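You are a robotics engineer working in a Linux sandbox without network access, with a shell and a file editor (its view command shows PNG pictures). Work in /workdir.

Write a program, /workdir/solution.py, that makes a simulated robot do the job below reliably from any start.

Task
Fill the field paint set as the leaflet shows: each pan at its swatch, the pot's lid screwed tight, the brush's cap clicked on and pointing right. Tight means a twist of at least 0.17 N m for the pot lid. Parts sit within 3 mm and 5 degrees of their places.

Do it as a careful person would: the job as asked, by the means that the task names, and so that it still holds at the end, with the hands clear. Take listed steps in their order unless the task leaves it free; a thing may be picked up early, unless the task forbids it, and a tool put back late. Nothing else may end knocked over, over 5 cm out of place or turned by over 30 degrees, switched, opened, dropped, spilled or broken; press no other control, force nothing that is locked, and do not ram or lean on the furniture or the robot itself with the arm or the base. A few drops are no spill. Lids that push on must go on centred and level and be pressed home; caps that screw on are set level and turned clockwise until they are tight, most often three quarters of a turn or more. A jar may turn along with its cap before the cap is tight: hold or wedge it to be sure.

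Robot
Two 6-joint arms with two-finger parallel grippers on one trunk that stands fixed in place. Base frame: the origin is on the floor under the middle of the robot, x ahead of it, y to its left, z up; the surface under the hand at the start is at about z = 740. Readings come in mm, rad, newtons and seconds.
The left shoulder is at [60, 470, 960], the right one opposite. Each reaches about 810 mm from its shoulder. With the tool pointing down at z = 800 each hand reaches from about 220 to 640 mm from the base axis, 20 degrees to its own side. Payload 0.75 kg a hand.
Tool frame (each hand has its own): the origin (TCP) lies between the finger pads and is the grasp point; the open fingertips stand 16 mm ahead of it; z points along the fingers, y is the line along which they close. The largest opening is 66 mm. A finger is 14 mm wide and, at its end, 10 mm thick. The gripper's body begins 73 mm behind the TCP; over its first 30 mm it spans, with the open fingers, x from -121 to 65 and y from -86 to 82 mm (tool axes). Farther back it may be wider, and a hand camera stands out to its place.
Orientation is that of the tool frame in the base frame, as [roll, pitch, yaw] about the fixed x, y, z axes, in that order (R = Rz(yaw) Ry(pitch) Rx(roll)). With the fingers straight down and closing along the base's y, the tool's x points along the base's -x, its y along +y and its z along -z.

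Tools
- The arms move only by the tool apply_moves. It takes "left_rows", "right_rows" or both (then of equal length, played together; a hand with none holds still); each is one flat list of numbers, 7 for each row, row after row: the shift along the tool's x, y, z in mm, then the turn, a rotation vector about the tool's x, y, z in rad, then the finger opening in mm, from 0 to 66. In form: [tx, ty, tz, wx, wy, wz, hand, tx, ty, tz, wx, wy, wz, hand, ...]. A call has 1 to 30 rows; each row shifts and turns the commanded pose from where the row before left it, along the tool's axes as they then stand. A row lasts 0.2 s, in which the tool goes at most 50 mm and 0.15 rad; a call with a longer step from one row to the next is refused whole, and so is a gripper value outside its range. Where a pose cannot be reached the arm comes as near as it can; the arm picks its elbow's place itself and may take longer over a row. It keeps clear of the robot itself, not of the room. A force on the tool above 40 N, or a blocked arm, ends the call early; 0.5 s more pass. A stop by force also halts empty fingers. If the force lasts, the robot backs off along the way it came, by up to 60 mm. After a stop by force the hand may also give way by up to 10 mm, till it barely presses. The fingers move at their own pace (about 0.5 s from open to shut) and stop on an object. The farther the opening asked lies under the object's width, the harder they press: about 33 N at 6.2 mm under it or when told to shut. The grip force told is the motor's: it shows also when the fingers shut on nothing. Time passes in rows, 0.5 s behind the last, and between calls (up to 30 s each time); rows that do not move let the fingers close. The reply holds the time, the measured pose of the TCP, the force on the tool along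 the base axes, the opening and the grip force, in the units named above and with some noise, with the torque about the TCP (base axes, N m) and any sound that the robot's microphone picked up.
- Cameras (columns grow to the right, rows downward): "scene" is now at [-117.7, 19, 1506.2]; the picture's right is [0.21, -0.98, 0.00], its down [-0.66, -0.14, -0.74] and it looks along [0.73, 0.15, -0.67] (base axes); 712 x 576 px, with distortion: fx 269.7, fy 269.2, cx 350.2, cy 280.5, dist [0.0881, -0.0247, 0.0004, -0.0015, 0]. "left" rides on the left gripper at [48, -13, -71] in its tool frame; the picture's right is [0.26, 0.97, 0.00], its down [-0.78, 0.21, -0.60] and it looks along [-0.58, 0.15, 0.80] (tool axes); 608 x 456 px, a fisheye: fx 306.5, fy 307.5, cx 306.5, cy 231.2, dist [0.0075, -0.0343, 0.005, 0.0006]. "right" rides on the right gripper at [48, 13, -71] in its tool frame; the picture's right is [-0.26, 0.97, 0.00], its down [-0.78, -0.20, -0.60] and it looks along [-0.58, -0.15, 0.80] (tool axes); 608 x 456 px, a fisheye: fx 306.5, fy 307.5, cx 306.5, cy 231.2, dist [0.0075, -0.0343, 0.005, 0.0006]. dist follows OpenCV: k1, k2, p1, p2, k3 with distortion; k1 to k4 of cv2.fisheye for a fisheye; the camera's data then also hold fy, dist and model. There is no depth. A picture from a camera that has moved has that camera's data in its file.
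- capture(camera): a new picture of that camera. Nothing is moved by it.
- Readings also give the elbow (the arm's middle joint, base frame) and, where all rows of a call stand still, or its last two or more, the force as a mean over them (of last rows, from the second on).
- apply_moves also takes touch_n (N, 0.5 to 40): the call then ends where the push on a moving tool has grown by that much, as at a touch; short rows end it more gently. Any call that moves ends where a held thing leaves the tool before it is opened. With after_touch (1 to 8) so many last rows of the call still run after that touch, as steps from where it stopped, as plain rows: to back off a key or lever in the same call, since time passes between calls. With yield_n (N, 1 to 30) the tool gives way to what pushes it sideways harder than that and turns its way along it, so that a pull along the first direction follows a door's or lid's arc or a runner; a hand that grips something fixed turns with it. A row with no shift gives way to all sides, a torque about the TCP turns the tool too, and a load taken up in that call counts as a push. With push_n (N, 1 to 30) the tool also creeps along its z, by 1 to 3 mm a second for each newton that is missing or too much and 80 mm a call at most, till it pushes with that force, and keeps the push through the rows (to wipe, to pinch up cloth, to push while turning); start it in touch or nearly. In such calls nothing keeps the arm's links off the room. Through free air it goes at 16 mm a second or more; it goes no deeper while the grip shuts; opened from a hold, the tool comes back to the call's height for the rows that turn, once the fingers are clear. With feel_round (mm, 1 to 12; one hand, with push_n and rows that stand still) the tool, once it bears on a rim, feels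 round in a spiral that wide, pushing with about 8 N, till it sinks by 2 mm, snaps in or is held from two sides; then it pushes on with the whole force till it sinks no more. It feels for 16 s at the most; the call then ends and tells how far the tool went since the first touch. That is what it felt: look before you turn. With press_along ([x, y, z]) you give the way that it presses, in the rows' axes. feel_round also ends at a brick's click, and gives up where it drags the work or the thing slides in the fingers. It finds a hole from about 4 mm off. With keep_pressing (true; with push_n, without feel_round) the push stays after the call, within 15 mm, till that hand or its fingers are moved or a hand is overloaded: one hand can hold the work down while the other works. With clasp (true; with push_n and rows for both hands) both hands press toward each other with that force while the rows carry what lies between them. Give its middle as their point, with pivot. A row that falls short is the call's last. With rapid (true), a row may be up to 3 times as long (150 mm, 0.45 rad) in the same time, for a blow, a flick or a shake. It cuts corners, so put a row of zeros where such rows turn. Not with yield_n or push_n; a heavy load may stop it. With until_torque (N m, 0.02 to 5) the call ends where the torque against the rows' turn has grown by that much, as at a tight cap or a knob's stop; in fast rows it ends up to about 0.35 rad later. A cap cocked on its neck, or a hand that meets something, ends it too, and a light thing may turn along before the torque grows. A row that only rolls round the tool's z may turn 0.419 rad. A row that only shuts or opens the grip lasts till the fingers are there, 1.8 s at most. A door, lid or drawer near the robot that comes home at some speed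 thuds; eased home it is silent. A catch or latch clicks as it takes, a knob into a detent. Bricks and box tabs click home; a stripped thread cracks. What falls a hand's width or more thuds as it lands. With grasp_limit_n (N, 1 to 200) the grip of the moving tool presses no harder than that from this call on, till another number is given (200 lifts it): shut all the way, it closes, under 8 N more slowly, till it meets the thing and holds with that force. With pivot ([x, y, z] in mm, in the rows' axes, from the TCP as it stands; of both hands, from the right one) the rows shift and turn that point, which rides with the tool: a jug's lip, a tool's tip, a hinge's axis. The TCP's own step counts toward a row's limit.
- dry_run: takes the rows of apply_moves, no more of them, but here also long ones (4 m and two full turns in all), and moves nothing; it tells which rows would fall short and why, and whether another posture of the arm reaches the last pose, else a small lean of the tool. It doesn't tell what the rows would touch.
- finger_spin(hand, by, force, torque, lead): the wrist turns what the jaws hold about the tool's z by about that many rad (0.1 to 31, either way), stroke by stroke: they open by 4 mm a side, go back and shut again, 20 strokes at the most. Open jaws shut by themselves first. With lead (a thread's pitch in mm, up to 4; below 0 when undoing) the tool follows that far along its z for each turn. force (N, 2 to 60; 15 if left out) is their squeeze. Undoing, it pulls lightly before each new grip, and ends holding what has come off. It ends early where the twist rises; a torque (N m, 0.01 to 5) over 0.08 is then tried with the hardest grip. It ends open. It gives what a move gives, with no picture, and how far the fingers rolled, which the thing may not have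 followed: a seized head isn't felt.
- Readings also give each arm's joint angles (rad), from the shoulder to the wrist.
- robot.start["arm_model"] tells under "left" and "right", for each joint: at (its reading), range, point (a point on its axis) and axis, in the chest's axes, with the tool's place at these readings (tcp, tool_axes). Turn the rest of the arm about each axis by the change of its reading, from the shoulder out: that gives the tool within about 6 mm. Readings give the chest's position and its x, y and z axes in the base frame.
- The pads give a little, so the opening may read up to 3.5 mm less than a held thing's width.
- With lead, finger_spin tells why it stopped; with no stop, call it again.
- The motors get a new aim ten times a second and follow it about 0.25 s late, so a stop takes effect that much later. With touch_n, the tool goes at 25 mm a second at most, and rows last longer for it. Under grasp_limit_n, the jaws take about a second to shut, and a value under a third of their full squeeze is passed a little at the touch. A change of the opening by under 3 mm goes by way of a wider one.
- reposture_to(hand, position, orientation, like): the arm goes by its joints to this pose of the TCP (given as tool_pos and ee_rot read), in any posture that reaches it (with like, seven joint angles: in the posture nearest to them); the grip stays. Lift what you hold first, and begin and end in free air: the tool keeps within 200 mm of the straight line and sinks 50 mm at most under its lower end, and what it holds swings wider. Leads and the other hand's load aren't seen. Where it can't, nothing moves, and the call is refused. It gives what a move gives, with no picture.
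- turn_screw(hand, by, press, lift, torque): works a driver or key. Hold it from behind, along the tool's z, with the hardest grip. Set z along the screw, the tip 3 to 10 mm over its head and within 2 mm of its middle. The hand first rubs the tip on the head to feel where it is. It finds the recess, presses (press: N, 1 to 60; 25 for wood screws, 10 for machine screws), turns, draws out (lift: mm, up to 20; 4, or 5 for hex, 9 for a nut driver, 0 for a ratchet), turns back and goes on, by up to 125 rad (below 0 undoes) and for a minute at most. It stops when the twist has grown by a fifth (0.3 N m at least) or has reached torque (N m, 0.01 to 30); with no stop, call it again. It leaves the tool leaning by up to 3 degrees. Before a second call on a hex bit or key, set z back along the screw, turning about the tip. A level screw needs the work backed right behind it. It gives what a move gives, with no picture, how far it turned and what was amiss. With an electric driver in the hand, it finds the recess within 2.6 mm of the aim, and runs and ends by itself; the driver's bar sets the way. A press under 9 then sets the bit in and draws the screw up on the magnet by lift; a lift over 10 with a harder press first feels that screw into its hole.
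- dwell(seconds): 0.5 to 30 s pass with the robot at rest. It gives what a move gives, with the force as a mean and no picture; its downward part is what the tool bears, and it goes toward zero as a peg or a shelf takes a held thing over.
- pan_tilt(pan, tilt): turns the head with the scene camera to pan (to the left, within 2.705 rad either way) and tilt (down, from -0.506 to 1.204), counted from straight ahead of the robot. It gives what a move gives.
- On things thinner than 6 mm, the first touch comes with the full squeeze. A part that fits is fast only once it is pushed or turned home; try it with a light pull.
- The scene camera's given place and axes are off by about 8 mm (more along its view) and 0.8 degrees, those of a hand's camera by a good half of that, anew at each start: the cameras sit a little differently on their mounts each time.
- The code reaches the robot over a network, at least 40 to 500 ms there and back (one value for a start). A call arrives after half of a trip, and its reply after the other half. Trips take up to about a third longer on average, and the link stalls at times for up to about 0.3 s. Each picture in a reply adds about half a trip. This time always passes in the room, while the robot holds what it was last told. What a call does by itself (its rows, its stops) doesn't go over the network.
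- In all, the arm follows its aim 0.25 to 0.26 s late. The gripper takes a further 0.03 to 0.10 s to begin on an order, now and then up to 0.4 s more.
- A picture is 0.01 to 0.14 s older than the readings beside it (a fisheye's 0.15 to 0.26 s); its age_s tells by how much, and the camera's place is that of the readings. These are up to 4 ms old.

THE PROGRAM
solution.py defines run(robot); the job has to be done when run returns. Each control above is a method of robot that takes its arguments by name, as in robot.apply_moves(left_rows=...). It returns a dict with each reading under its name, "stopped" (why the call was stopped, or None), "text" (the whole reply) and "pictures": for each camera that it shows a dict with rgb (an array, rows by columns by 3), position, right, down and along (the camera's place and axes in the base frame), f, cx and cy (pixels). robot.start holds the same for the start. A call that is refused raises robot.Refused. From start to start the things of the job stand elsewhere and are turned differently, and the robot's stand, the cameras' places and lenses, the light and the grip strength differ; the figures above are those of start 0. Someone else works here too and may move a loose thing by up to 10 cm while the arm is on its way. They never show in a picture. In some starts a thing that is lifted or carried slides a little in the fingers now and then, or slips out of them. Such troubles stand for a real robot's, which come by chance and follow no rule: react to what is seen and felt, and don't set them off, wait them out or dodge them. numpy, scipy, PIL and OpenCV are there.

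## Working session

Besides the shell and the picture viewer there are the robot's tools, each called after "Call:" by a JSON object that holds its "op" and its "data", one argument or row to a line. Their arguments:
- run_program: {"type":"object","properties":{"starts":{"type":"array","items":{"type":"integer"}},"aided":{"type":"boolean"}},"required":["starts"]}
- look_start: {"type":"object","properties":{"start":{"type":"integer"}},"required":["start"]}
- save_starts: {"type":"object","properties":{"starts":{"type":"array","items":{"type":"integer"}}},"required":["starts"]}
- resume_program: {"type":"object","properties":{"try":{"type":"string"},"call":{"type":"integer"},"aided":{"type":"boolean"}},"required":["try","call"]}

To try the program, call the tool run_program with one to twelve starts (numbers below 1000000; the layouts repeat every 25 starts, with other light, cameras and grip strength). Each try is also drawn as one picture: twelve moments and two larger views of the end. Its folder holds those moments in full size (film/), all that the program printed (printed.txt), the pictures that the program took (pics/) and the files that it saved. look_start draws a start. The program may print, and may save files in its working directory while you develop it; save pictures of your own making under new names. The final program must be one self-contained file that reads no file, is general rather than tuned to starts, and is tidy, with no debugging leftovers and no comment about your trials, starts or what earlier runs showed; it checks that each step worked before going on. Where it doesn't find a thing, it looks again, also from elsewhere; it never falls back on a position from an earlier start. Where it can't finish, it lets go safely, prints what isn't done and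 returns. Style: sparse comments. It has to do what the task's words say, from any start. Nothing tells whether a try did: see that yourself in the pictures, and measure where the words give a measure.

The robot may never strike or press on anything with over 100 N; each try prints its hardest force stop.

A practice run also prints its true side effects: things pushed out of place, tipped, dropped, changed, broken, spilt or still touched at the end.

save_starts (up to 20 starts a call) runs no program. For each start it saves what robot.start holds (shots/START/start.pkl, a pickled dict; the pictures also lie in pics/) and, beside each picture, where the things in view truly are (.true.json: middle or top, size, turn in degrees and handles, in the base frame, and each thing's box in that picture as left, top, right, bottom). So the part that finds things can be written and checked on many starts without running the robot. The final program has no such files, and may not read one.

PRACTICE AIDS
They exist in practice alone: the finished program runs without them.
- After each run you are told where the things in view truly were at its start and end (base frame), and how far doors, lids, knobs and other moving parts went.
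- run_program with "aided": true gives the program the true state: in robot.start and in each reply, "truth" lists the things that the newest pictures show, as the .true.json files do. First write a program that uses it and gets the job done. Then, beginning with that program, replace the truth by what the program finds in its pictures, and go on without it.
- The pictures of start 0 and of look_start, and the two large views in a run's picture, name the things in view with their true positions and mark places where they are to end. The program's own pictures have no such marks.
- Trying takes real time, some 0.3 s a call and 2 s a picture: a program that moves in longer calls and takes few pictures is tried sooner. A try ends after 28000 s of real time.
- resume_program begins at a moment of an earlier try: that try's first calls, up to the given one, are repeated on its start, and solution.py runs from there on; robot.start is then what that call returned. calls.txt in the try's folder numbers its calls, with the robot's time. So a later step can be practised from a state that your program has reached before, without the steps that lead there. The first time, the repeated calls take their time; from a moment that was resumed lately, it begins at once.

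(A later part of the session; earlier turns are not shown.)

```bash
cd /workdir/dev; ls; wc -l src/*; cat build.py
```

```text
__pycache__
basefit.pkl
basefit.py
build.py
c1.out
c1.py
c3.py
c4.py
c5.py
c6.py
c7.py
c8.py
c9.py
calib0.py
cam.py
cases.pkl
colours.pkl
core.py
core_038.py
d1.py
d2.py
d3.py
draw.py
drops.py
dryrows.pkl
e1.py
e2.py
e3.py
e4.py
e5.py
ed1.py
ed2.py
ed3.py
ed4.py
ed5.py
ed6.py
ends30.png
er_025_start1.pkl
er_025_start2.pkl
f1.py
f2.py
f220.py
final_030.py
final_038.py
fing0.py
fing1.py
fric.pkl
fric.py
fric2.py
h1.py
h2.py
h3.py
h4.py
h5.py
h6.py
h7.py
hooks.py
img
kin.py
l5.py
l6.py
lag.pkl
lint.py
m220.png
m220b.png
m220c.png
m30.py
m38.py
mosaic.py
mot.py
o1.txt
o2.txt
p1.py
p2.py
p3.py
p4.py
p40.py
p41.py
p5.py
plot.py
rect0.py
s1.py
s2.py
s3.pkl
s3.py
s4.py
s5.py
sheet.py
src
src_026
src_030
src_038
src_before_wrap
sub.py
t1.py
t10.py
t11.py
t12.py
t13.py
t14.py
t15.py
t16.py
t17.py
t18.py
t2.py
t20.py
t21.py
t22.py
t3.py
t30.py
t31.py
t4.py
t5.py
t6.py
t7.py
t8.py
t9.py
tr.py
truth.py
u1.py
u10.py
u11.py
u12.py
u2.py
u3.py
u5.py
u6.py
u7.py
u8.py
u9.py
v1.png
v1.py
v10.py
v11.py
v12.py
v13.py
v14.py
v15.py
v16.py
v17.py
v18.py
v2.py
v3.py
v4.py
v5.py
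v6.py
v7.py
v8.py
v9.py
vv.py
w1.py
w10.py
w11.py
w12.py
w13.pkl
w13.py
w14.py
w2.py
w2.txt
w3.py
w4.py
w5.py
w6.py
w7.py
w8.py
w9.py
wrap.py
wrap2.py
x1.py
x10.py
x11.py
x12.py
x13.py
x14.py
x15.py
x16.py
x17.py
x18.py
x2.py
x20.py
x21.py
x3.py
x4.py
x5.py
x6.py
x7.py
x8.py
x9.py
    94 src/a_geometry.py
   202 src/b_view.py
   291 src/c_arm.py
   170 src/d_base.py
   577 src/e_things.py
   190 src/f_scene.py
   714 src/g_job.py
  2238 total
import sys,glob,re
src=''.join(open(f).read() for f in sorted(glob.glob('/workdir/dev/src/*.py')))
open('/workdir/dev/core.py','w').write(src)
if len(sys.argv)>1 and sys.argv[1]=='final':
    open('/workdir/solution.py','w').write(''.join(l for l in src.splitlines(True) if not l.rstrip().endswith('#dev')))
elif len(sys.argv)>1:
    open('/workdir/solution.py','w').write(src+'\n\n'+open('/workdir/dev/hooks.py').read()+'\n\n'+open(sys.argv[1]).read())
```

```bash
cd /workdir/dev; cat src/a_*.py src/b_*.py
```

```text
"""Fills the field paint set: pans, eraser, mixing plate, pot and lid, brush and cap.

Lengths are in mm and poses are 4x4 matrices in the robot's base frame. A hand's pose is that
of its fingertips, and a thing's pose is that of its middle.
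"""
from functools import cached_property
from itertools import chain, product

import cv2
import numpy as np
from scipy.optimize import least_squares
from scipy.spatial.transform import Rotation

inv, norm = np.linalg.inv, np.linalg.norm
DEG = np.pi / 180
UP = np.array([0.0, 0.0, 1.0])
TABLE_Z, MAT_Z, BASE_Z = 740.0, 751.0, 769.0
FIELD = (190.0, 700.0), (-480.0, 520.0)


def say(*a): pass  #dev
def note(*a, **k): pass  #dev
class Trouble(Exception):
    """A step did not go as meant."""


# ---------------------------------------------------------------- geometry

def turn(vector):
    return Rotation.from_rotvec(vector).as_matrix()


def rotvec(matrix):
    return Rotation.from_matrix(matrix[..., :3, :3]).as_rotvec()


def frame(position=(0, 0, 0), rotation=np.eye(3)):
    pose = np.eye(4)
    pose[:3, :3], pose[:3, 3] = rotation, position
    return pose


def flat(x, y, z, yaw=0.0):
    return frame((x, y, z), turn(UP * yaw))


def shifted(pose, shift):
    return frame(pose[:3, 3] + shift, pose[:3, :3])


def raised(pose, height):
    return shifted(pose, UP * height)


def carry(pose, points):
    return np.asarray(points, float) @ pose[:3, :3].T + pose[:3, 3]


def yaw_of(pose):
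    return np.arctan2(pose[1, 0] - pose[0, 1], pose[0, 0] + pose[1, 1])


def tilt_of(pose):
    return np.arccos(np.clip(pose[2, 2], -1, 1))


def slant(hands):
    """How far fingers point from straight down."""
    return np.arccos(np.clip(-hands[..., 2, 2], -1, 1))


def wrap(angle, period=2 * np.pi):
    return (angle + period / 2) % period - period / 2


def unit(vector):
    return vector / (norm(vector, axis=-1, keepdims=True) + 1e-12)


def apart(a, b):
    return norm(a[:2, 3] - b[:2, 3])


def alike(a, b, distance, angle):
    return norm(a[:3, 3] - b[:3, 3]) < distance and norm(rotvec(inv(a) @ b)) < angle


def pointing(heading, lean=0.0, roll=0.0):
    """Fingers down with the camera looking toward heading; a lean swings the tips that way."""
    return Rotation.from_euler('xyz', [roll, -lean, heading]).as_matrix() @ np.diag([-1.0, 1, -1])


def corners(size):
    return np.array(list(product((-0.5, 0.5), repeat=3))) * size


# ---------------------------------------------------------------- pictures and edge fitting

ANY, BRIGHTER, DARKER = np.zeros(3), np.full(3, 1 / 3), np.full(3, -1 / 3)


class View:
    """A hand camera's fisheye picture with the camera's pose."""

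    def __init__(self, picture, pose, gains=1.0):
        self.image = picture['rgb'].astype(np.float32)
        self.colours = np.minimum(self.image * np.float32(gains), 255)
        self.focal = np.array([picture['f'], picture['fy']])
        self.centre = np.array([picture['cx'], picture['cy']])
        self.dist = np.r_[picture['dist'][::-1], 1]
        self.pose = pose
        lit = np.zeros(self.image.shape[:2], np.uint8)
        cv2.fillConvexPoly(lit, cv2.convexHull(cv2.findNonZero((self.image.max(2) > 25).astype(np.uint8))), 1)
        self.free = self.lit = cv2.erode(lit, np.ones((9, 9)), borderValue=0)

    @property
    def eye(self):
        return self.pose[:3, 3]

    @cached_property
    def brightness(self):
        return np.percentile(self.colours.max(2)[self.free > 0], 80) / 255

    @cached_property
    def paints(self):
        return paint_masks(self.colours)

    def project(self, points):
        local = (np.asarray(points, float) - self.eye) @ self.pose[:3, :3]
        radius = np.hypot(local[..., 0], local[..., 1]) + 1e-9
        angle = np.minimum(np.arctan2(radius, local[..., 2]), 1.5)
        scale = angle * np.polyval(self.dist, angle ** 2) / radius
        return local[..., :2] * scale[..., None] * self.focal + self.centre

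    def rays(self, pixels):
        plane = (np.asarray(pixels, float) - self.centre) / self.focal
        angle = radius = norm(plane, axis=-1, keepdims=True)
        for _ in range(8):
            angle = radius / np.polyval(self.dist, angle ** 2)
        return np.concatenate([unit(plane) * np.sin(angle), np.cos(angle)], -1) @ self.pose[:3, :3].T

    def on_level(self, pixels, z):
        rays = self.rays(pixels)
        return self.eye + rays * (z - self.eye[2]) / np.minimum(rays[..., 2:], -0.02)

    def covers(self, points):
        """Whether points lie in the working field and are seen from near and from above."""
        points = np.atleast_2d(points)
        back = self.eye - points
        within = np.all([(points[..., i] > low) & (points[..., i] < high) for i, (low, high) in enumerate(FIELD)], 0)
        return (within & (norm(back, axis=-1) < 310) & (unit(back)[..., 2] > 0.5)
                & (sample(self.lit, self.project(points), cv2.INTER_NEAREST) > 0))

    def shows(self, points):
        """Whether a thing at each of these points would be in clear view."""
        around = points[:, None] + ring(0, 0, 0, 32, count=8)[:, :3]
        return (self.covers(points) & (norm(points - self.eye, axis=1) < 280)
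                & (sample(self.free, self.project(around), cv2.INTER_NEAREST) > 0).all(1))

    def without(self, solids, margin=2):
        """The mask of free pixels less the outlines of these convex solids."""
        free = self.free.copy()
        for points in solids:
            between = (points[:, None] + points[None]).reshape(-1, 3) / 2
            hull = cv2.convexHull(self.project(between).round().astype(np.int32))
            cv2.fillConvexPoly(free, hull, 0)
            cv2.polylines(free, [hull], True, 0, 2 * margin + 1)
        return free


def sample(image, pixels, mode=cv2.INTER_LINEAR):
    grid = np.asarray(pixels, np.float32)
    values = cv2.remap(image, grid.reshape(len(grid), -1, 2), None, mode)
    return values.reshape(grid.shape[:-1] + image.shape[2:])


def line(a, b, change=ANY, step=3.0, trim=1.5):
    """Edge points: place, direction, and the change of colour from the edge's left to its right."""
    a, b = np.array(a, float), np.array(b, float)
    length, way = norm(b - a), unit(b - a)
    along = np.linspace(trim, length - trim, max(2, round(length / step)))
    return np.c_[a + along[:, None] * way, np.tile(np.r_[way, change], (len(along), 1))]


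def rectangle(x, y, z, width, length, change=ANY, step=3.0, trim=1.5):
    ends = [(x + a * width / 2, y + b * length / 2, z) for a, b in ((-1, -1), (1, -1), (1, 1), (-1, 1))]
    return np.vstack([line(ends[i - 1], ends[i], change, step, trim) for i in range(4)])


def ring(x, y, z, radius, change=ANY, count=48):
    angle = np.arange(count) * 2 * np.pi / count
    cos, sin, zero = np.cos(angle), np.sin(angle), np.zeros(count)
    return np.c_[x + radius * cos, y + radius * sin, z + zero, -sin, cos, zero, np.tile(change, (count, 1))]


def outline(points, eye, rounding=0.0, change=ANY, step=2.0):
    """Edge points round a convex solid as seen from eye, with the solid on their left."""
    rays = points - eye
    ahead = unit(rays.mean(0))
    across = unit(np.cross(ahead, (0.6, 0.8, 0.01)))
    plane = rays @ np.c_[across, np.cross(across, ahead)] / (rays @ ahead)[:, None]
    ends = points[cv2.convexHull(plane.astype(np.float32), returnPoints=False)[:, 0]]
    sides = np.roll(ends, -1, 0) - ends
    starts = np.r_[0, np.cumsum(norm(sides, axis=1))]
    along = np.arange(step / 2, starts[-1], step)
    side = np.searchsorted(starts, along) - 1
    way = unit(sides[side])
    place = ends[side] + way * (along - starts[side])[:, None]
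    return np.c_[place + rounding * unit(np.cross(way, eye - place)), way, np.tile(change, (len(way), 1))]


def drum(*levels, axis=2):
    """Points of a round solid with these (height, radius) pairs."""
    return np.roll(np.vstack([ring(0, 0, z, radius, count=36)[:, :3] for z, radius in levels]), axis - 2, 1)


def edge_pixels(view, edges, pose):
    pixels = view.project(carry(pose, edges[:, :3]))
    along = unit(view.project(carry(pose, edges[:, :3] + edges[:, 3:6])) - pixels)
    return pixels, along, along[:, ::-1] * [-1, 1]


def response(steps, change):
    signed = (steps * change).sum(-1)
    return np.where(change.any(-1), signed, norm(steps, axis=-1) / np.sqrt(3))


def find_edges(view, edges, pose, reach):
    """Where the picture shows each edge point, looking up to reach pixels across it."""
    pixels, along, across = edge_pixels(view, edges, pose)
    offsets = np.arange(-reach - 1.25, reach + 1.3, 0.5)
    grid = pixels[:, None] + across[:, None] * offsets[:, None]
    profile = sum(sample(view.image, grid + along[:, None] * side) for side in (-1.5, 0, 1.5)) / 3
    steps = response(profile[:, 3:] - profile[:, :-3], edges[:, None, 6:])
    offsets = offsets[1:-4] + 0.75
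    before, here, after = steps[:, :-2], steps[:, 1:-1], steps[:, 2:]
    peaks = here * ((here >= before) & (here > after))
    best = (np.minimum(peaks, 30 + peaks / 4) * np.exp(-(offsets / (reach + 1)) ** 2)).argmax(1)
    pick = np.arange(len(edges)), best
    bend = np.minimum(before[pick] - 2 * here[pick] + after[pick], -1e-6)
    offset = offsets[best] + 0.25 * np.clip((before[pick] - after[pick]) / bend, -1, 1)
    return pixels + across * offset[:, None], across, peaks[pick]


def pose_jacobian(view, points, pose):
    """Pixels moved for a shift along, and a turn about, each of the pose's own axes."""
    pixels = view.project(carry(pose, points))
    moves = [np.tile(axis, (len(points), 1)) for axis in np.eye(3)] + [np.cross(axis, points) for axis in np.eye(3)]
    return np.stack([(view.project(carry(pose, points + move * 1e-3)) - pixels) * 1e3 for move in moves], -1)


class Fit:
    """The pose at which a model's edges lie best on a picture, held to a prior by spread."""

    def __init__(self, view, model, prior, spread, reaches, free=None, start=None, faint=4.0):
        free = view.free if free is None else free
        stiffness = np.diag(0.7 / np.square(spread))
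        self.pose = prior if start is None else start
        self.seen = self.share = self.support = self.quality = 0.0
        for reach in reaches:
            edges = model(carry(inv(self.pose), view.eye))
            seen = sample(free, view.project(carry(self.pose, edges[:, :3])), cv2.INTER_NEAREST) > 0
            edges = edges[seen]
            if len(edges) < 6:
                return
            found, across, strength = find_edges(view, edges, self.pose, reach)
            trust = np.clip(strength / faint - 0.7, 0, 1)
            slope = np.einsum('ni,nij->nj', across, pose_jacobian(view, edges[:, :3], self.pose))
            for scale in (reach / 2, reach / 3, reach / 5, reach / 6):
                miss = ((found - view.project(carry(self.pose, edges[:, :3]))) * across).sum(1)
                weight = trust / (1 + (miss / (scale + 0.2)) ** 2)
                back = inv(self.pose) @ prior
                normal = slope.T @ (slope * weight[:, None]) + stiffness
                step = np.linalg.solve(normal, slope.T @ (weight * miss) + stiffness @ np.r_[back[:3, 3], rotvec(back)])
                self.pose = self.pose @ frame(step[:3], turn(step[3:]))
        good = (np.abs(miss) < 0.9) & (strength > faint)
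        self.seen, self.share, self.support = seen.mean(), good.mean(), good.sum()
        self.quality = np.mean(trust / (1 + (miss / 0.7) ** 2))
        self.edges, self.good, self.miss, self.found = edges, good, miss, found  #dev


def sweep(view, edges, pose, moves, free=None, blur=1.5, cap=12.0):
    """Scores small moves of a pose (rows of shift and turn) by the picture's slopes on the edges."""
    free = view.free if free is None else free
    smooth = cv2.GaussianBlur(view.image, (0, 0), blur)
    slopes = [cv2.Sobel(smooth, -1, *order, scale=blur / 4) * free[..., None] for order in ((1, 0), (0, 1))]
    pixels, _, across = edge_pixels(view, edges, pose)
    grid = pixels[:, None] + np.einsum('nij,mj->nmi', pose_jacobian(view, edges[:, :3], pose), moves)
    steps = sum(sample(slopes[i], grid) * across[:, i, None, None] for i in (0, 1))
    return np.clip(response(steps, edges[:, None, 6:]), 0, cap).mean(0)


def grid_of(**spans):
    """All moves made of the given values of x, y, z and yaw."""
    axes = [spans.get(name, [0]) for name in ('x', 'y', 'z', 'roll', 'pitch', 'yaw')]
    return np.stack(np.meshgrid(*axes), -1).reshape(-1, 6).astype(float)
```

```bash
cd /workdir/dev; cat src/c_*.py src/d_*.py
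```

```text
# ---------------------------------------------------------------- arms

TIP = frame((0, 0, 16.5))
OPEN = 66.0
FINGER = [np.array([(-2.3, 0, 0), (7.7, 0, 0), (-2.3, 2, 0), (7.7, 2, 0),
                    (-16.3, 3, -40), (16.2, 3, -40), (-16.3, 18, -40), (16.2, 18, -40)]),
          np.array([(-15.3, 3, -38), (15.7, 3, -38), (-15.3, 24, -38), (16.7, 24, -38), (20.7, 30, -46),
                    (-27.3, 6, -85), (24.7, 6, -85), (-27.3, 45, -85), (24.7, 45, -85)])]
FINGER_TINT = np.array([1.07, 1.0, 0.91])
SIGHT = np.array([-np.sin(18 * DEG), 0, np.cos(18 * DEG)])
JOINTS = [0, 1, 3, 4, 5, 6]
WRIST_TURN = 2.8


def fingers(width):
    """The fingers as convex solids in the hand's frame."""
    return [(part + (0, width / 2, 0)) * (1, side, 1) for side in (1, -1) for part in FINGER]


def finger_edges(width):
    y, edges = width / 2 + 0.14, []
    outline = np.array([(13.95, y + 14.07, -30), (7.62, y + 1.89, 0), (7.62, y, 0),
                        (-2.22, y, 0), (-16.14, y + 3.72, -40)])
    for side in (1, -1):
        for i in (0, 2, 3):
            edges.append(line(*(outline[i:i + 2] * (1, side, 1)), BRIGHTER * side, step=2.0, trim=1.2))
    return np.vstack(edges)


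class Chain:
    """An arm's kinematics, for many postures at once."""

    def __init__(self, model, chest):
        self.rest = np.array(model['at'])[JOINTS]
        low, high = np.array(model['range'])[JOINTS].T
        self.lowest = np.maximum(low + 0.04, (-4, -4, 0.12, -1.7, 0.3, -4))
        self.highest = np.minimum(high - 0.04, (4, 4, 4, 1.7, 4, 4))
        self.points = np.array(model['point'])[JOINTS] + chest
        self.axes = unit(np.array(model['axis'])[JOINTS])
        self.end = frame(np.array(model['tcp']) + chest, turn(rotvec(np.array(model['tool_axes']).T))) @ TIP
        self.shoulder, self.clockwise = self.points[1], np.sign(self.axes[5] @ self.end[:3, 2])
        self.wrist = carry(inv(self.end), self.points[4])
        self.reach = norm(self.points[2] - self.points[1]) + norm(self.points[4] - self.points[2])

    def forward(self, q):
        q = np.atleast_2d(q)
        pose = np.tile(np.eye(4), (len(q), 1, 1))
        axes, points = [], []
        for i, (axis, point) in enumerate(zip(self.axes, self.points)):
            axes.append(pose[:, :3, :3] @ axis)
            points.append(pose[:, :3, :3] @ point + pose[:, :3, 3])
            cross, angle = np.cross(np.eye(3), axis), (q[:, i] - self.rest[i])[:, None, None]
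            step = np.tile(np.eye(4), (len(q), 1, 1))
            step[:, :3, :3] += np.sin(angle) * cross + (1 - np.cos(angle)) * (cross @ cross)
            step[:, :3, 3] = point - step[:, :3, :3] @ point
            pose = pose @ step
        pose = pose @ self.end
        axes, points = np.stack(axes, 1), np.stack(points, 1)
        jacobian = np.concatenate([np.cross(axes, pose[:, None, :3, 3] - points), axes], 2)
        return pose, jacobian.transpose(0, 2, 1)

    def pose(self, q):
        return self.forward(q)[0].reshape(np.shape(q)[:-1] + (4, 4))

    def solve(self, poses, seed):
        """Joint angles for the poses, and by how much each is missed."""
        goal = np.reshape(poses, (-1, 4, 4))
        q = np.broadcast_to(seed, (len(goal), 6)).copy()
        weight = np.array([1, 1, 1, 200, 200, 200.0])
        for _ in range(40):
            pose, jacobian = self.forward(q)
            miss = np.c_[goal[:, :3, 3] - pose[:, :3, 3],
                         rotvec(goal[:, :3, :3] @ pose[:, :3, :3].transpose(0, 2, 1))] * weight
            if np.abs(miss).max() < 0.003:
                break
            slope = (jacobian * weight[:, None]).transpose(0, 2, 1)
            step = np.linalg.solve(slope @ slope.transpose(0, 2, 1) + 4 * np.eye(6), slope @ miss[..., None])[..., 0]
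            q += step / np.maximum(1, np.abs(step).max(1, keepdims=True) / 0.3)
        return q.reshape(np.shape(poses)[:-2] + (6,)), np.abs(miss).max(1)

    def stretch(self, poses):
        wrist = poses[..., :3, :3] @ self.wrist + poses[..., :3, 3]
        return norm(wrist - self.shoulder, axis=-1)


class Arm:
    """Moves a hand to true poses, allowing for the joints' offsets and friction."""

    def __init__(self, robot, side):
        self.robot, self.side = robot, side
        self.chain = Chain(robot.start['arm_model'][side], np.array(robot.start['chest position']).round())
        self.offset = np.zeros(6)
        self.way = np.zeros(6)
        self.opening, self.load, self.sounds = OPEN, None, ''
        self.read(robot.start)
        self.outward = np.sign(self.chain.shoulder[1])
        self.home = frame((300, 420 * self.outward, 930), pointing(0))
        self.command, self.doubt = self.chain.pose(self.q + self.lag(self.q, self.way)), 1.0
        picture, self.gains = robot.start['pictures'][side], 1.0
        self.stated_mount = self.mount = inv(self.chain.pose(self.q)) @ self.stated(picture)
        if 'rgb' not in picture: picture = dict(picture, rgb=cv2.imread(robot.dir + f'/pics/000_{side}.png')[:, :, ::-1])  #dev
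        self.gains = self.white_balance(self.view(picture, self.q, self.width))

    @staticmethod
    def stated(picture):
        axes = np.array([picture['right'], picture['down'], picture['along']]).T
        return frame(picture['position'], turn(rotvec(axes)))

    @staticmethod
    def white_balance(view):
        """The gains that undo the camera's colour cast, as it shows on the dark grey fingers."""
        shades = view.image[view.lit > view.free]
        gains = FINGER_TINT / shades[shades.sum(1) <= np.percentile(shades.sum(1), 60)].mean(0)
        return gains / gains.min()

    def read(self, reply):
        def get(name):
            return np.array(reply[f'{self.side}_{name}'], float)
        tool = frame(get('tool_pos'), Rotation.from_euler('xyz', get('ee_rot')).as_matrix())
        self.q = self.chain.solve(tool @ TIP, get('joint angles')[JOINTS])[0]
        self.width = float(get('gripper_width'))
        self.force = np.array(reply.get(f'{self.side}_mean force', get('ft_force')), float)
        self.moment = get('moment')
        self.stopped = reply['stopped']
        self.sounds += str(reply.get('heard', ''))
        self.reply = reply  #dev

    @property
    def pose(self):
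        return self.chain.pose(self.q + self.offset)

    @property
    def holding(self):
        return self.width > self.opening + 2

    def lag(self, q, way):
        """How far each joint's command leads the joint while it moves the given way."""
        pose, jacobian = (value[0] for value in self.chain.forward(q))
        load = -(jacobian[2, 1] - 130 * np.cross(jacobian[3:, 1], pose[:3, 2])[2]) / 500
        sag = np.array([0, 2.4 - 29.1 * load, -4.5, 0, -1.3, 0])
        return (sag + np.array([2.2, 10 + 10.4 * load, 6, 2.5, 4, 3.3]) * way) * 1e-3

    def postures(self, poses):
        """True joint angles for the poses, with NaN where one is out of comfortable reach."""
        poses = np.reshape(poses, (-1, 4, 4))
        q = np.full((len(poses), 6), np.nan)
        near = self.chain.stretch(poses) < self.chain.reach - 7
        if near.any():
            q[near], miss = self.chain.solve(poses[near], self.chain.rest)
            q[:, 5] = wrap(q[:, 5])
            read = q[near] - self.offset
            fine = (miss < 0.1) & ((read > self.chain.lowest) & (read < self.chain.highest)).all(1)
            q[np.flatnonzero(near)[~fine]] = np.nan
        return q

    def reaches(self, *poses):
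        return not np.isnan(self.postures(np.array(poses))).any()

    def raises_shoulder(self, pose):
        q = self.q + self.offset
        return self.chain.solve(pose, q)[0][1] < q[1]

    def detour(self, poses):
        """A small cost for the way from here to each pose."""
        pose = self.pose
        way = norm(poses[:, :3, 3] - pose[:3, 3], axis=1) + 150 * norm(rotvec(inv(pose) @ poses), axis=1)
        return 2.5 * way / (way + 30) + way / 1000

    def path(self, q, goal, pace):
        """Joint angles from q to a pose: the wrist goes straight and the fingertips rise evenly."""
        start = self.chain.pose(q)
        end = self.chain.solve(goal, q)[0] if alike(start, goal, 45, 0.2) else self.postures(goal)[0]
        if np.isnan(end).any():
            raise Trouble(f'the {self.side} hand cannot reach {goal[:3, 3].round()}')
        rows = max(norm(goal[:3, 3] - start[:3, 3]) / pace, norm(rotvec(inv(start) @ goal)) / 0.14,
                   abs(end - q)[5] / 0.16)
        ramp = min(3, int(2 * rows))
        speeds = np.r_[np.linspace(0, 1, ramp // 2 + 2)[1:-1], np.ones(max(1, int(rows))),
                       np.linspace(1, 0, ramp + 2)[1:-1] ** 1.5]
        share = (np.cumsum(speeds) / speeds.sum())[:, None]
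        seeds = q + share * (end - q)
        poses = self.chain.pose(seeds)
        wrists = [carry(pose, self.chain.wrist) for pose in (start, goal)]
        poses[:, :3, 3] = wrists[0] + share * (wrists[1] - wrists[0]) - poses[:, :3, :3] @ self.chain.wrist
        poses[:, 2, 3] = start[2, 3] + share[:, 0] * (goal[2, 3] - start[2, 3])
        return self.chain.solve(poses, seeds)[0]

    def rows_to(self, command):
        step = inv(self.command @ inv(TIP)) @ command @ inv(TIP)
        count = int(max(norm(step[:3, 3]) / 49, norm(rotvec(step)) / 0.148)) + 1
        spin = rotvec(step) / count
        self.command = command
        return [[*(turn(-i * spin) @ step[:3, 3] / count), *spin, self.opening] for i in range(count)]

    def go(self, *poses, pace=36.0, rest=1, touching=False):
        """Goes through poses at a pace in mm a row, and rests for some rows."""
        postures, rows = [self.q + self.offset], []
        first = self.q  #dev
        for pose in poses:
            postures += list(self.path(postures[-1], pose, pace))
        for before, q in zip(postures, postures[1:]):
            self.way = np.clip(self.way + (q - before) / 1e-3, -1, 1)
            rows += self.rows_to(self.chain.pose(q - self.offset + self.lag(q, self.way)))
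        self.play(rows + self.pause(rest))
        self.note('go', aim=postures[-1] - self.offset, first=first, n=len(rows), touching=touching)  #dev
        if not (touching or self.stopped):
            self.learn_miss(self.chain.pose(postures[-1] - self.offset))

    def grip(self, opening):
        self.opening = float(np.clip(opening, 0, OPEN))
        self.play(self.pause(2))

    def pause(self, rows):
        return [[0.0] * 6 + [self.opening]] * rows

    def learn_miss(self, aim):
        """Takes part of a free move's miss as an error in the believed command."""
        pose = self.chain.pose(self.q)
        self.command = frame(self.command[:3, 3] + self.doubt * (pose[:3, 3] - aim[:3, 3]),
                             turn(self.doubt * rotvec(pose @ inv(aim))) @ self.command[:3, :3])
        self.doubt = max(0.35, self.doubt / 1.7)

    def play(self, rows, **options):
        for i in range(0, len(rows), 30):
            try:
                self.read(self.robot.apply_moves(**{f'{self.side}_rows': np.ravel(rows[i:i + 30]).tolist()}, **options))
            except self.robot.Refused as refusal:
                self.stopped = f'refused: {refusal}'
            if self.stopped or 'push_n' in options:
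                self.command, self.way, self.doubt = self.chain.pose(self.q), np.zeros(6), 1.0
            if self.stopped:
                break

    def roll(self, angle, step, rest=1, **options):
        """Turns the hand about the fingers' axis, clockwise as seen from behind it."""
        count = int(abs(angle) / step) + 1
        self.command = self.command @ flat(0, 0, 0, angle)
        self.play([[0, 0, 0, 0, 0, angle / count, self.opening]] * count + self.pause(rest), **options)

    def wound_back(self, pose):
        """The pose, rolled about the fingers' axis as far anticlockwise as the wrist allows."""
        q = self.chain.solve(pose, self.chain.rest)[0]
        q[5] = self.offset[5] - WRIST_TURN * self.chain.clockwise
        return self.chain.pose(q)

    def room_to_roll(self, poses):
        return WRIST_TURN - self.chain.clockwise * (self.postures(poses) - self.offset)[:, 5]

    def facing(self, point, distance, rotation):
        return frame(point - rotation @ (self.mount[:3, 3] * (1, 0, 1) + distance * SIGHT), rotation)

    def viewpoint(self, point, distance, swing=0.0, lean=0.0, roll=0.0):
        """A pose in reach, as near to the one asked as may be, that has the point in clear view; or None."""
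        out = point - self.chain.shoulder
        heading = np.arctan2(out[1], out[0])
        for more, share in product(np.arange(0, 56, 4) * DEG, (1, 0.6, 0.3)):
            pose = self.facing(point, distance, pointing(heading + swing * share, lean + more, roll))
            if self.chain.stretch(pose) < self.chain.reach - 20 and self.reaches(pose):
                return pose
        return None

    def look(self):
        for _ in range(3):
            picture = self.robot.capture(camera=self.side)['pictures'][self.side]
            if norm((self.chain.pose(self.q) @ self.stated_mount)[:3, 3] - picture['position']) < 5:
                break
            self.read(self.robot.dwell(seconds=0.5))
        return self.view(picture, self.q, self.width)

    def view(self, picture, q, width):
        hand = self.chain.pose(q + self.offset)
        view = View(picture, hand @ self.mount, self.gains)
        view.arm, view.picture, view.q, view.width, view.hand = self, picture, q, width, hand
        view.free = view.without([carry(hand, part) for part in fingers(width)], 3)
        return view

    def find_fingers(self, views):
        """Finds where the camera sits from the open fingers' outline, which all these views share."""
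        view = View(views[0].picture, self.stated_mount)
        view.image = np.minimum(np.max([v.image for v in views], 0), 170)
        edges = finger_edges(views[0].width)
        moves = grid_of(x=np.arange(-12, 12.1, 1), y=np.arange(-12, 12.1, 1), z=np.arange(-14, 14.1, 2))
        start = frame(moves[sweep(view, edges, np.eye(4), moves, blur=2.5, cap=30).argmax(), :3])
        fit = Fit(view, lambda eye: edges, np.eye(4), (5, 5, 7, 0.004, 0.004, 0.004), (9, 6, 4, 2, 2),
                  start=start, faint=10)
        say('fingers', float(fit.share))  #dev
        if fit.share > 0.6:
            self.mount = inv(fit.pose) @ self.stated_mount
        return fit.share > 0.6


# ---------------------------------------------------------------- the paint set's base

# Hues of the swatches from left to right; the base's x runs to the right, its z starts at its top.
HUES = {'yellow': 57, 'orange': 31, 'red': 3, 'pink': 330, 'purple': 269,
        'blue': 227, 'teal': 177, 'green': 105, 'brown': 16}
SWATCHES = np.array([((i - 4) * 23.0, 68.2, 0) for i in range(9)])
GROOVE_Y, GROOVE_END, GROOVE_WIDTH = -71.0, -20.2, 13.3
BASE_SIZE = np.array([226.0, 170.0, 18.0])
HOLLOWS = {f'{name} pan': (x, 34.0, 19.8, 30.8) for name, x in zip(HUES, SWATCHES[:, 0])}
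HOLLOWS.update({'mixing plate': (-58.0, -28.0, 86.2, 49.3), 'eraser': (17.0, -28.0, 25.2, 37.2),
                'pot': (76.0, -28.0, 43.2, 43.2)})
DEPTH = 5.0
STRIP_EDGES = rectangle(0, 68.2, 0, 212, 24, DARKER, step=4)
OUTER_EDGES = rectangle(0, 0, 0, *BASE_SIZE[:2], BRIGHTER, step=5)
HOLLOW_EDGES = np.vstack([ring(x, y, 0, w / 2, BRIGHTER, 36)
                          if name == 'pot' else rectangle(x, y, 0, w, l, BRIGHTER, step=4)
                          for name, (x, y, w, l) in HOLLOWS.items()]
                         + [rectangle(46.4, GROOVE_Y, 0, 133.2, GROOVE_WIDTH, BRIGHTER, step=5)])
HOLLOW_EDGES = HOLLOW_EDGES[HOLLOW_EDGES[:, 0] < 112]


def on_base(base, pose):
    return (np.abs(carry(inv(base), pose[:3, 3])[:2]) < BASE_SIZE[:2] / 2).all()


def in_groove(base, pose):
    x, y, _ = carry(inv(base), pose[:3, 3])
    return GROOVE_END < x < BASE_SIZE[0] / 2 + 10 and abs(y - GROOVE_Y) < GROOVE_WIDTH


def base_edges(eye):
    facing = (np.cross(OUTER_EDGES[:, 3:6], UP) * (eye - OUTER_EDGES[:, :3])).sum(1) > 0
    return np.vstack([STRIP_EDGES, HOLLOW_EDGES, OUTER_EDGES[~facing]])


def paint_masks(image):
    """For each paint, the pixels that may be of its colour."""
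    hue, saturation, value = cv2.split(cv2.cvtColor(image / 255, cv2.COLOR_RGB2HSV))
    off = {name: np.abs(wrap(hue - centre, 360)) for name, centre in HUES.items()}
    bright = value / np.percentile(value, 75)
    masks = {name: (off[name] < 22) & (saturation > 0.3) & (bright > 0.25) for name in HUES}
    masks['yellow'] = (off['yellow'] < 13) & (saturation > 0.5) & (bright > 0.6)
    masks['orange'] = (off['orange'] < 13) & (saturation > 0.6) & (bright > 0.75)
    masks['red'] = (off['red'] < 10) & (saturation > 0.6) & (bright > 0.55)
    masks['pink'] &= np.abs(wrap(hue - 322, 360)) < 24
    masks['brown'] = (off['brown'] < 12) & (saturation > 0.5) & (bright < 0.8) & (bright > 0.15)
    return masks


def blobs(mask, least):
    count, labels, stats, centres = cv2.connectedComponentsWithStats(mask.astype(np.uint8), connectivity=4)
    return ((centres[i], labels == i) for i in range(1, count) if stats[i, 4] >= least)


def swatch_rows(view):
    """Colours that stand in a row as the swatches do: the base's rough pose, their order and pixels."""
    marks = [(i, centre) for i, name in enumerate(list(HUES)[:8])
             for centre, _ in blobs(view.paints[name] & (view.free > 0), 14)]
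    if len(marks) < 3:
        return []
    order, pixels = np.array([mark[0] for mark in marks]), np.array([mark[1] for mark in marks])
    places = view.on_level(pixels, BASE_Z)[:, :2]
    rows, best = [], []
    for a, b in zip(*np.nonzero(order[None] > order[:, None] + 1)):
        step = (places[b] - places[a]) / (order[b] - order[a])
        if 18 < norm(step) < 29:
            miss = norm(places - places[a] - np.outer(order - order[a], step), axis=1)
            middle = places[a] + (4 - order[a]) * step
            pose = flat(*middle, BASE_Z, np.arctan2(step[1], step[0])) @ frame(-SWATCHES[4])
            rows.append((np.maximum(0, 5 - miss).sum(), miss < 4, pose))
    for _, member, pose in sorted(rows, key=lambda row: -row[0]):
        if member.sum() >= 3 and all(apart(pose, other[0]) > 20 for other in best):
            best.append((pose, order[member], pixels[member]))
    return best[:2]


def hidden(view, pose, filling, margin):
    return view.without([carry(pose @ thing.seat, thing.solid) for thing in filling], margin)


def base_from_swatches(view, rough, order, pixels, filling):
    """Fits the swatches, then the edges ever farther from them."""
    def misses(x):
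        moved = rough @ frame(x[:3], turn(x[3:]))
        return np.r_[(view.project(carry(moved, SWATCHES[order])) - pixels).ravel(), x[:3] / 20, x[3:] / 0.03]

    x = least_squares(misses, np.zeros(6), loss='soft_l1').x
    pose = prior = rough @ frame(x[:3], turn(x[3:]))
    spread = (10, 10, 10, 0.04, 0.04, 0.05)
    free = hidden(view, pose, filling, 4)
    pose = Fit(view, lambda eye: STRIP_EDGES, prior, spread, (8, 5), free).pose
    for radius in (45, 60, 80, 110, 150):
        def nearby(eye):
            edges = base_edges(eye)
            return edges[norm(edges[:, None, :3] - SWATCHES[order], axis=2).min(1) < radius]
        pose = Fit(view, nearby, prior, spread, (5, 3), free, pose).pose
    return pose


def swatches_agree(view, pose, free):
    pixels = view.project(carry(pose, SWATCHES[:8]))
    seen = sample(free, pixels, cv2.INTER_NEAREST) > 0
    hue = cv2.cvtColor(sample(view.colours, pixels)[None] / 255, cv2.COLOR_RGB2HSV)[0, :, 0]
    right = np.abs(wrap(hue - list(HUES.values())[:8], 360)) < 25
    return right[seen].sum() >= 0.6 * seen.sum()


def filled_edges(view, pose, filling):
    """The base's edges that the things in it leave in view, and the marks on those things."""
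    parts = [(base_edges(carry(inv(pose), view.eye)), filling)]
    parts += [(thing.marks + np.r_[thing.seat[:3, 3], np.zeros(6)], [other for other in filling if other.size[2] > 20])
              for thing in filling if len(thing.marks)]
    return np.vstack([edges[sample(hidden(view, pose, things, 2), view.project(carry(pose, edges[:, :3])),
                                   cv2.INTER_NEAREST) > 0]
                      for edges, things in parts])


def fit_base(view, guess, filling, span):
    """The pose of the base, with these things in it, within span of a guess, or None."""
    edges = filled_edges(view, guess, filling)
    if len(edges) < 60:
        return None
    steps = np.linspace(-span, span, 13)
    moves = grid_of(x=steps, y=steps, yaw=steps[::2] / 200)
    move = moves[sweep(view, edges, guess, moves).argmax()]
    start = guess @ frame(move[:3], turn(move[3:]))
    edges = filled_edges(view, start, filling)
    if len(edges) < 60:
        return None
    fit = Fit(view, lambda eye: edges, start, (10, 10, 1, 0.004, 0.004, 0.05), (4, 4, 3, 2, 2))
    view.last_base = fit  #dev
    if fit.support > 60 and fit.share > 0.6 and swatches_agree(view, fit.pose, hidden(view, fit.pose, filling, 2)):
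        return fit
    return None


def find_base(view, guess=None, filling=()):
    fit = None if guess is None else fit_base(view, guess, filling, 6.0)
    if fit is None or fit.share < 0.75:
        guesses = [guess] * (guess is not None) + [base_from_swatches(view, *row, filling) for row in swatch_rows(view)]
        fits = [fit_base(view, start, filling, 1.5) for start in guesses]
        fit = max(filter(None, fits + [fit]), key=lambda f: f.support, default=None)
    return fit


def calibrate(arms, sightings):
    """Sets joint offsets and camera turns so that the base is seen level, at its height and at rest."""
    owner = np.array([arms.index(arm) for arm, _, _ in sightings])
    joints, seen = (np.array([sighting[i] for sighting in sightings]) for i in (1, 2))
    turned = [rotvec(arm.mount @ inv(arm.stated_mount)) for arm in arms]

    def misses(x):
        poses = np.empty_like(seen)
        for i, (arm, part) in enumerate(zip(arms, x.reshape(2, 9))):
            if (owner == i).any():
                mount = frame(rotation=turn(part[6:] - turned[i])) @ arm.mount
                poses[owner == i] = arm.chain.pose(joints[owner == i] + part[:6]) @ mount @ seen[owner == i]
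        yaws = np.arctan2(poses[:, 1, 0], poses[:, 0, 0])
        prior = x.reshape(2, 9) / (0.015, 0.05, 0.05, 0.05, 0.05, 0.05, 0.007, 0.007, 0.007)
        return np.r_[poses[:, :2, 2].ravel() / 0.004, (poses[:, 2, 3] - BASE_Z) / 0.7,
                     np.diff(poses[:, :2, 3], axis=0).ravel(), wrap(np.diff(yaws)) / 0.005, prior.ravel()]

    x = np.ravel([np.r_[arm.offset, spin] for arm, spin in zip(arms, turned)])
    for loss in ('soft_l1', 'cauchy'):
        x = least_squares(misses, x, loss=loss, f_scale=2.0, x_scale=0.01, max_nfev=15).x
    say('residual', np.abs(misses(x)).max())  #dev
    for arm, part, spin in zip(arms, x.reshape(2, 9), turned):
        arm.offset, arm.mount = part[:6], frame(rotation=turn(part[6:] - spin)) @ arm.mount
```

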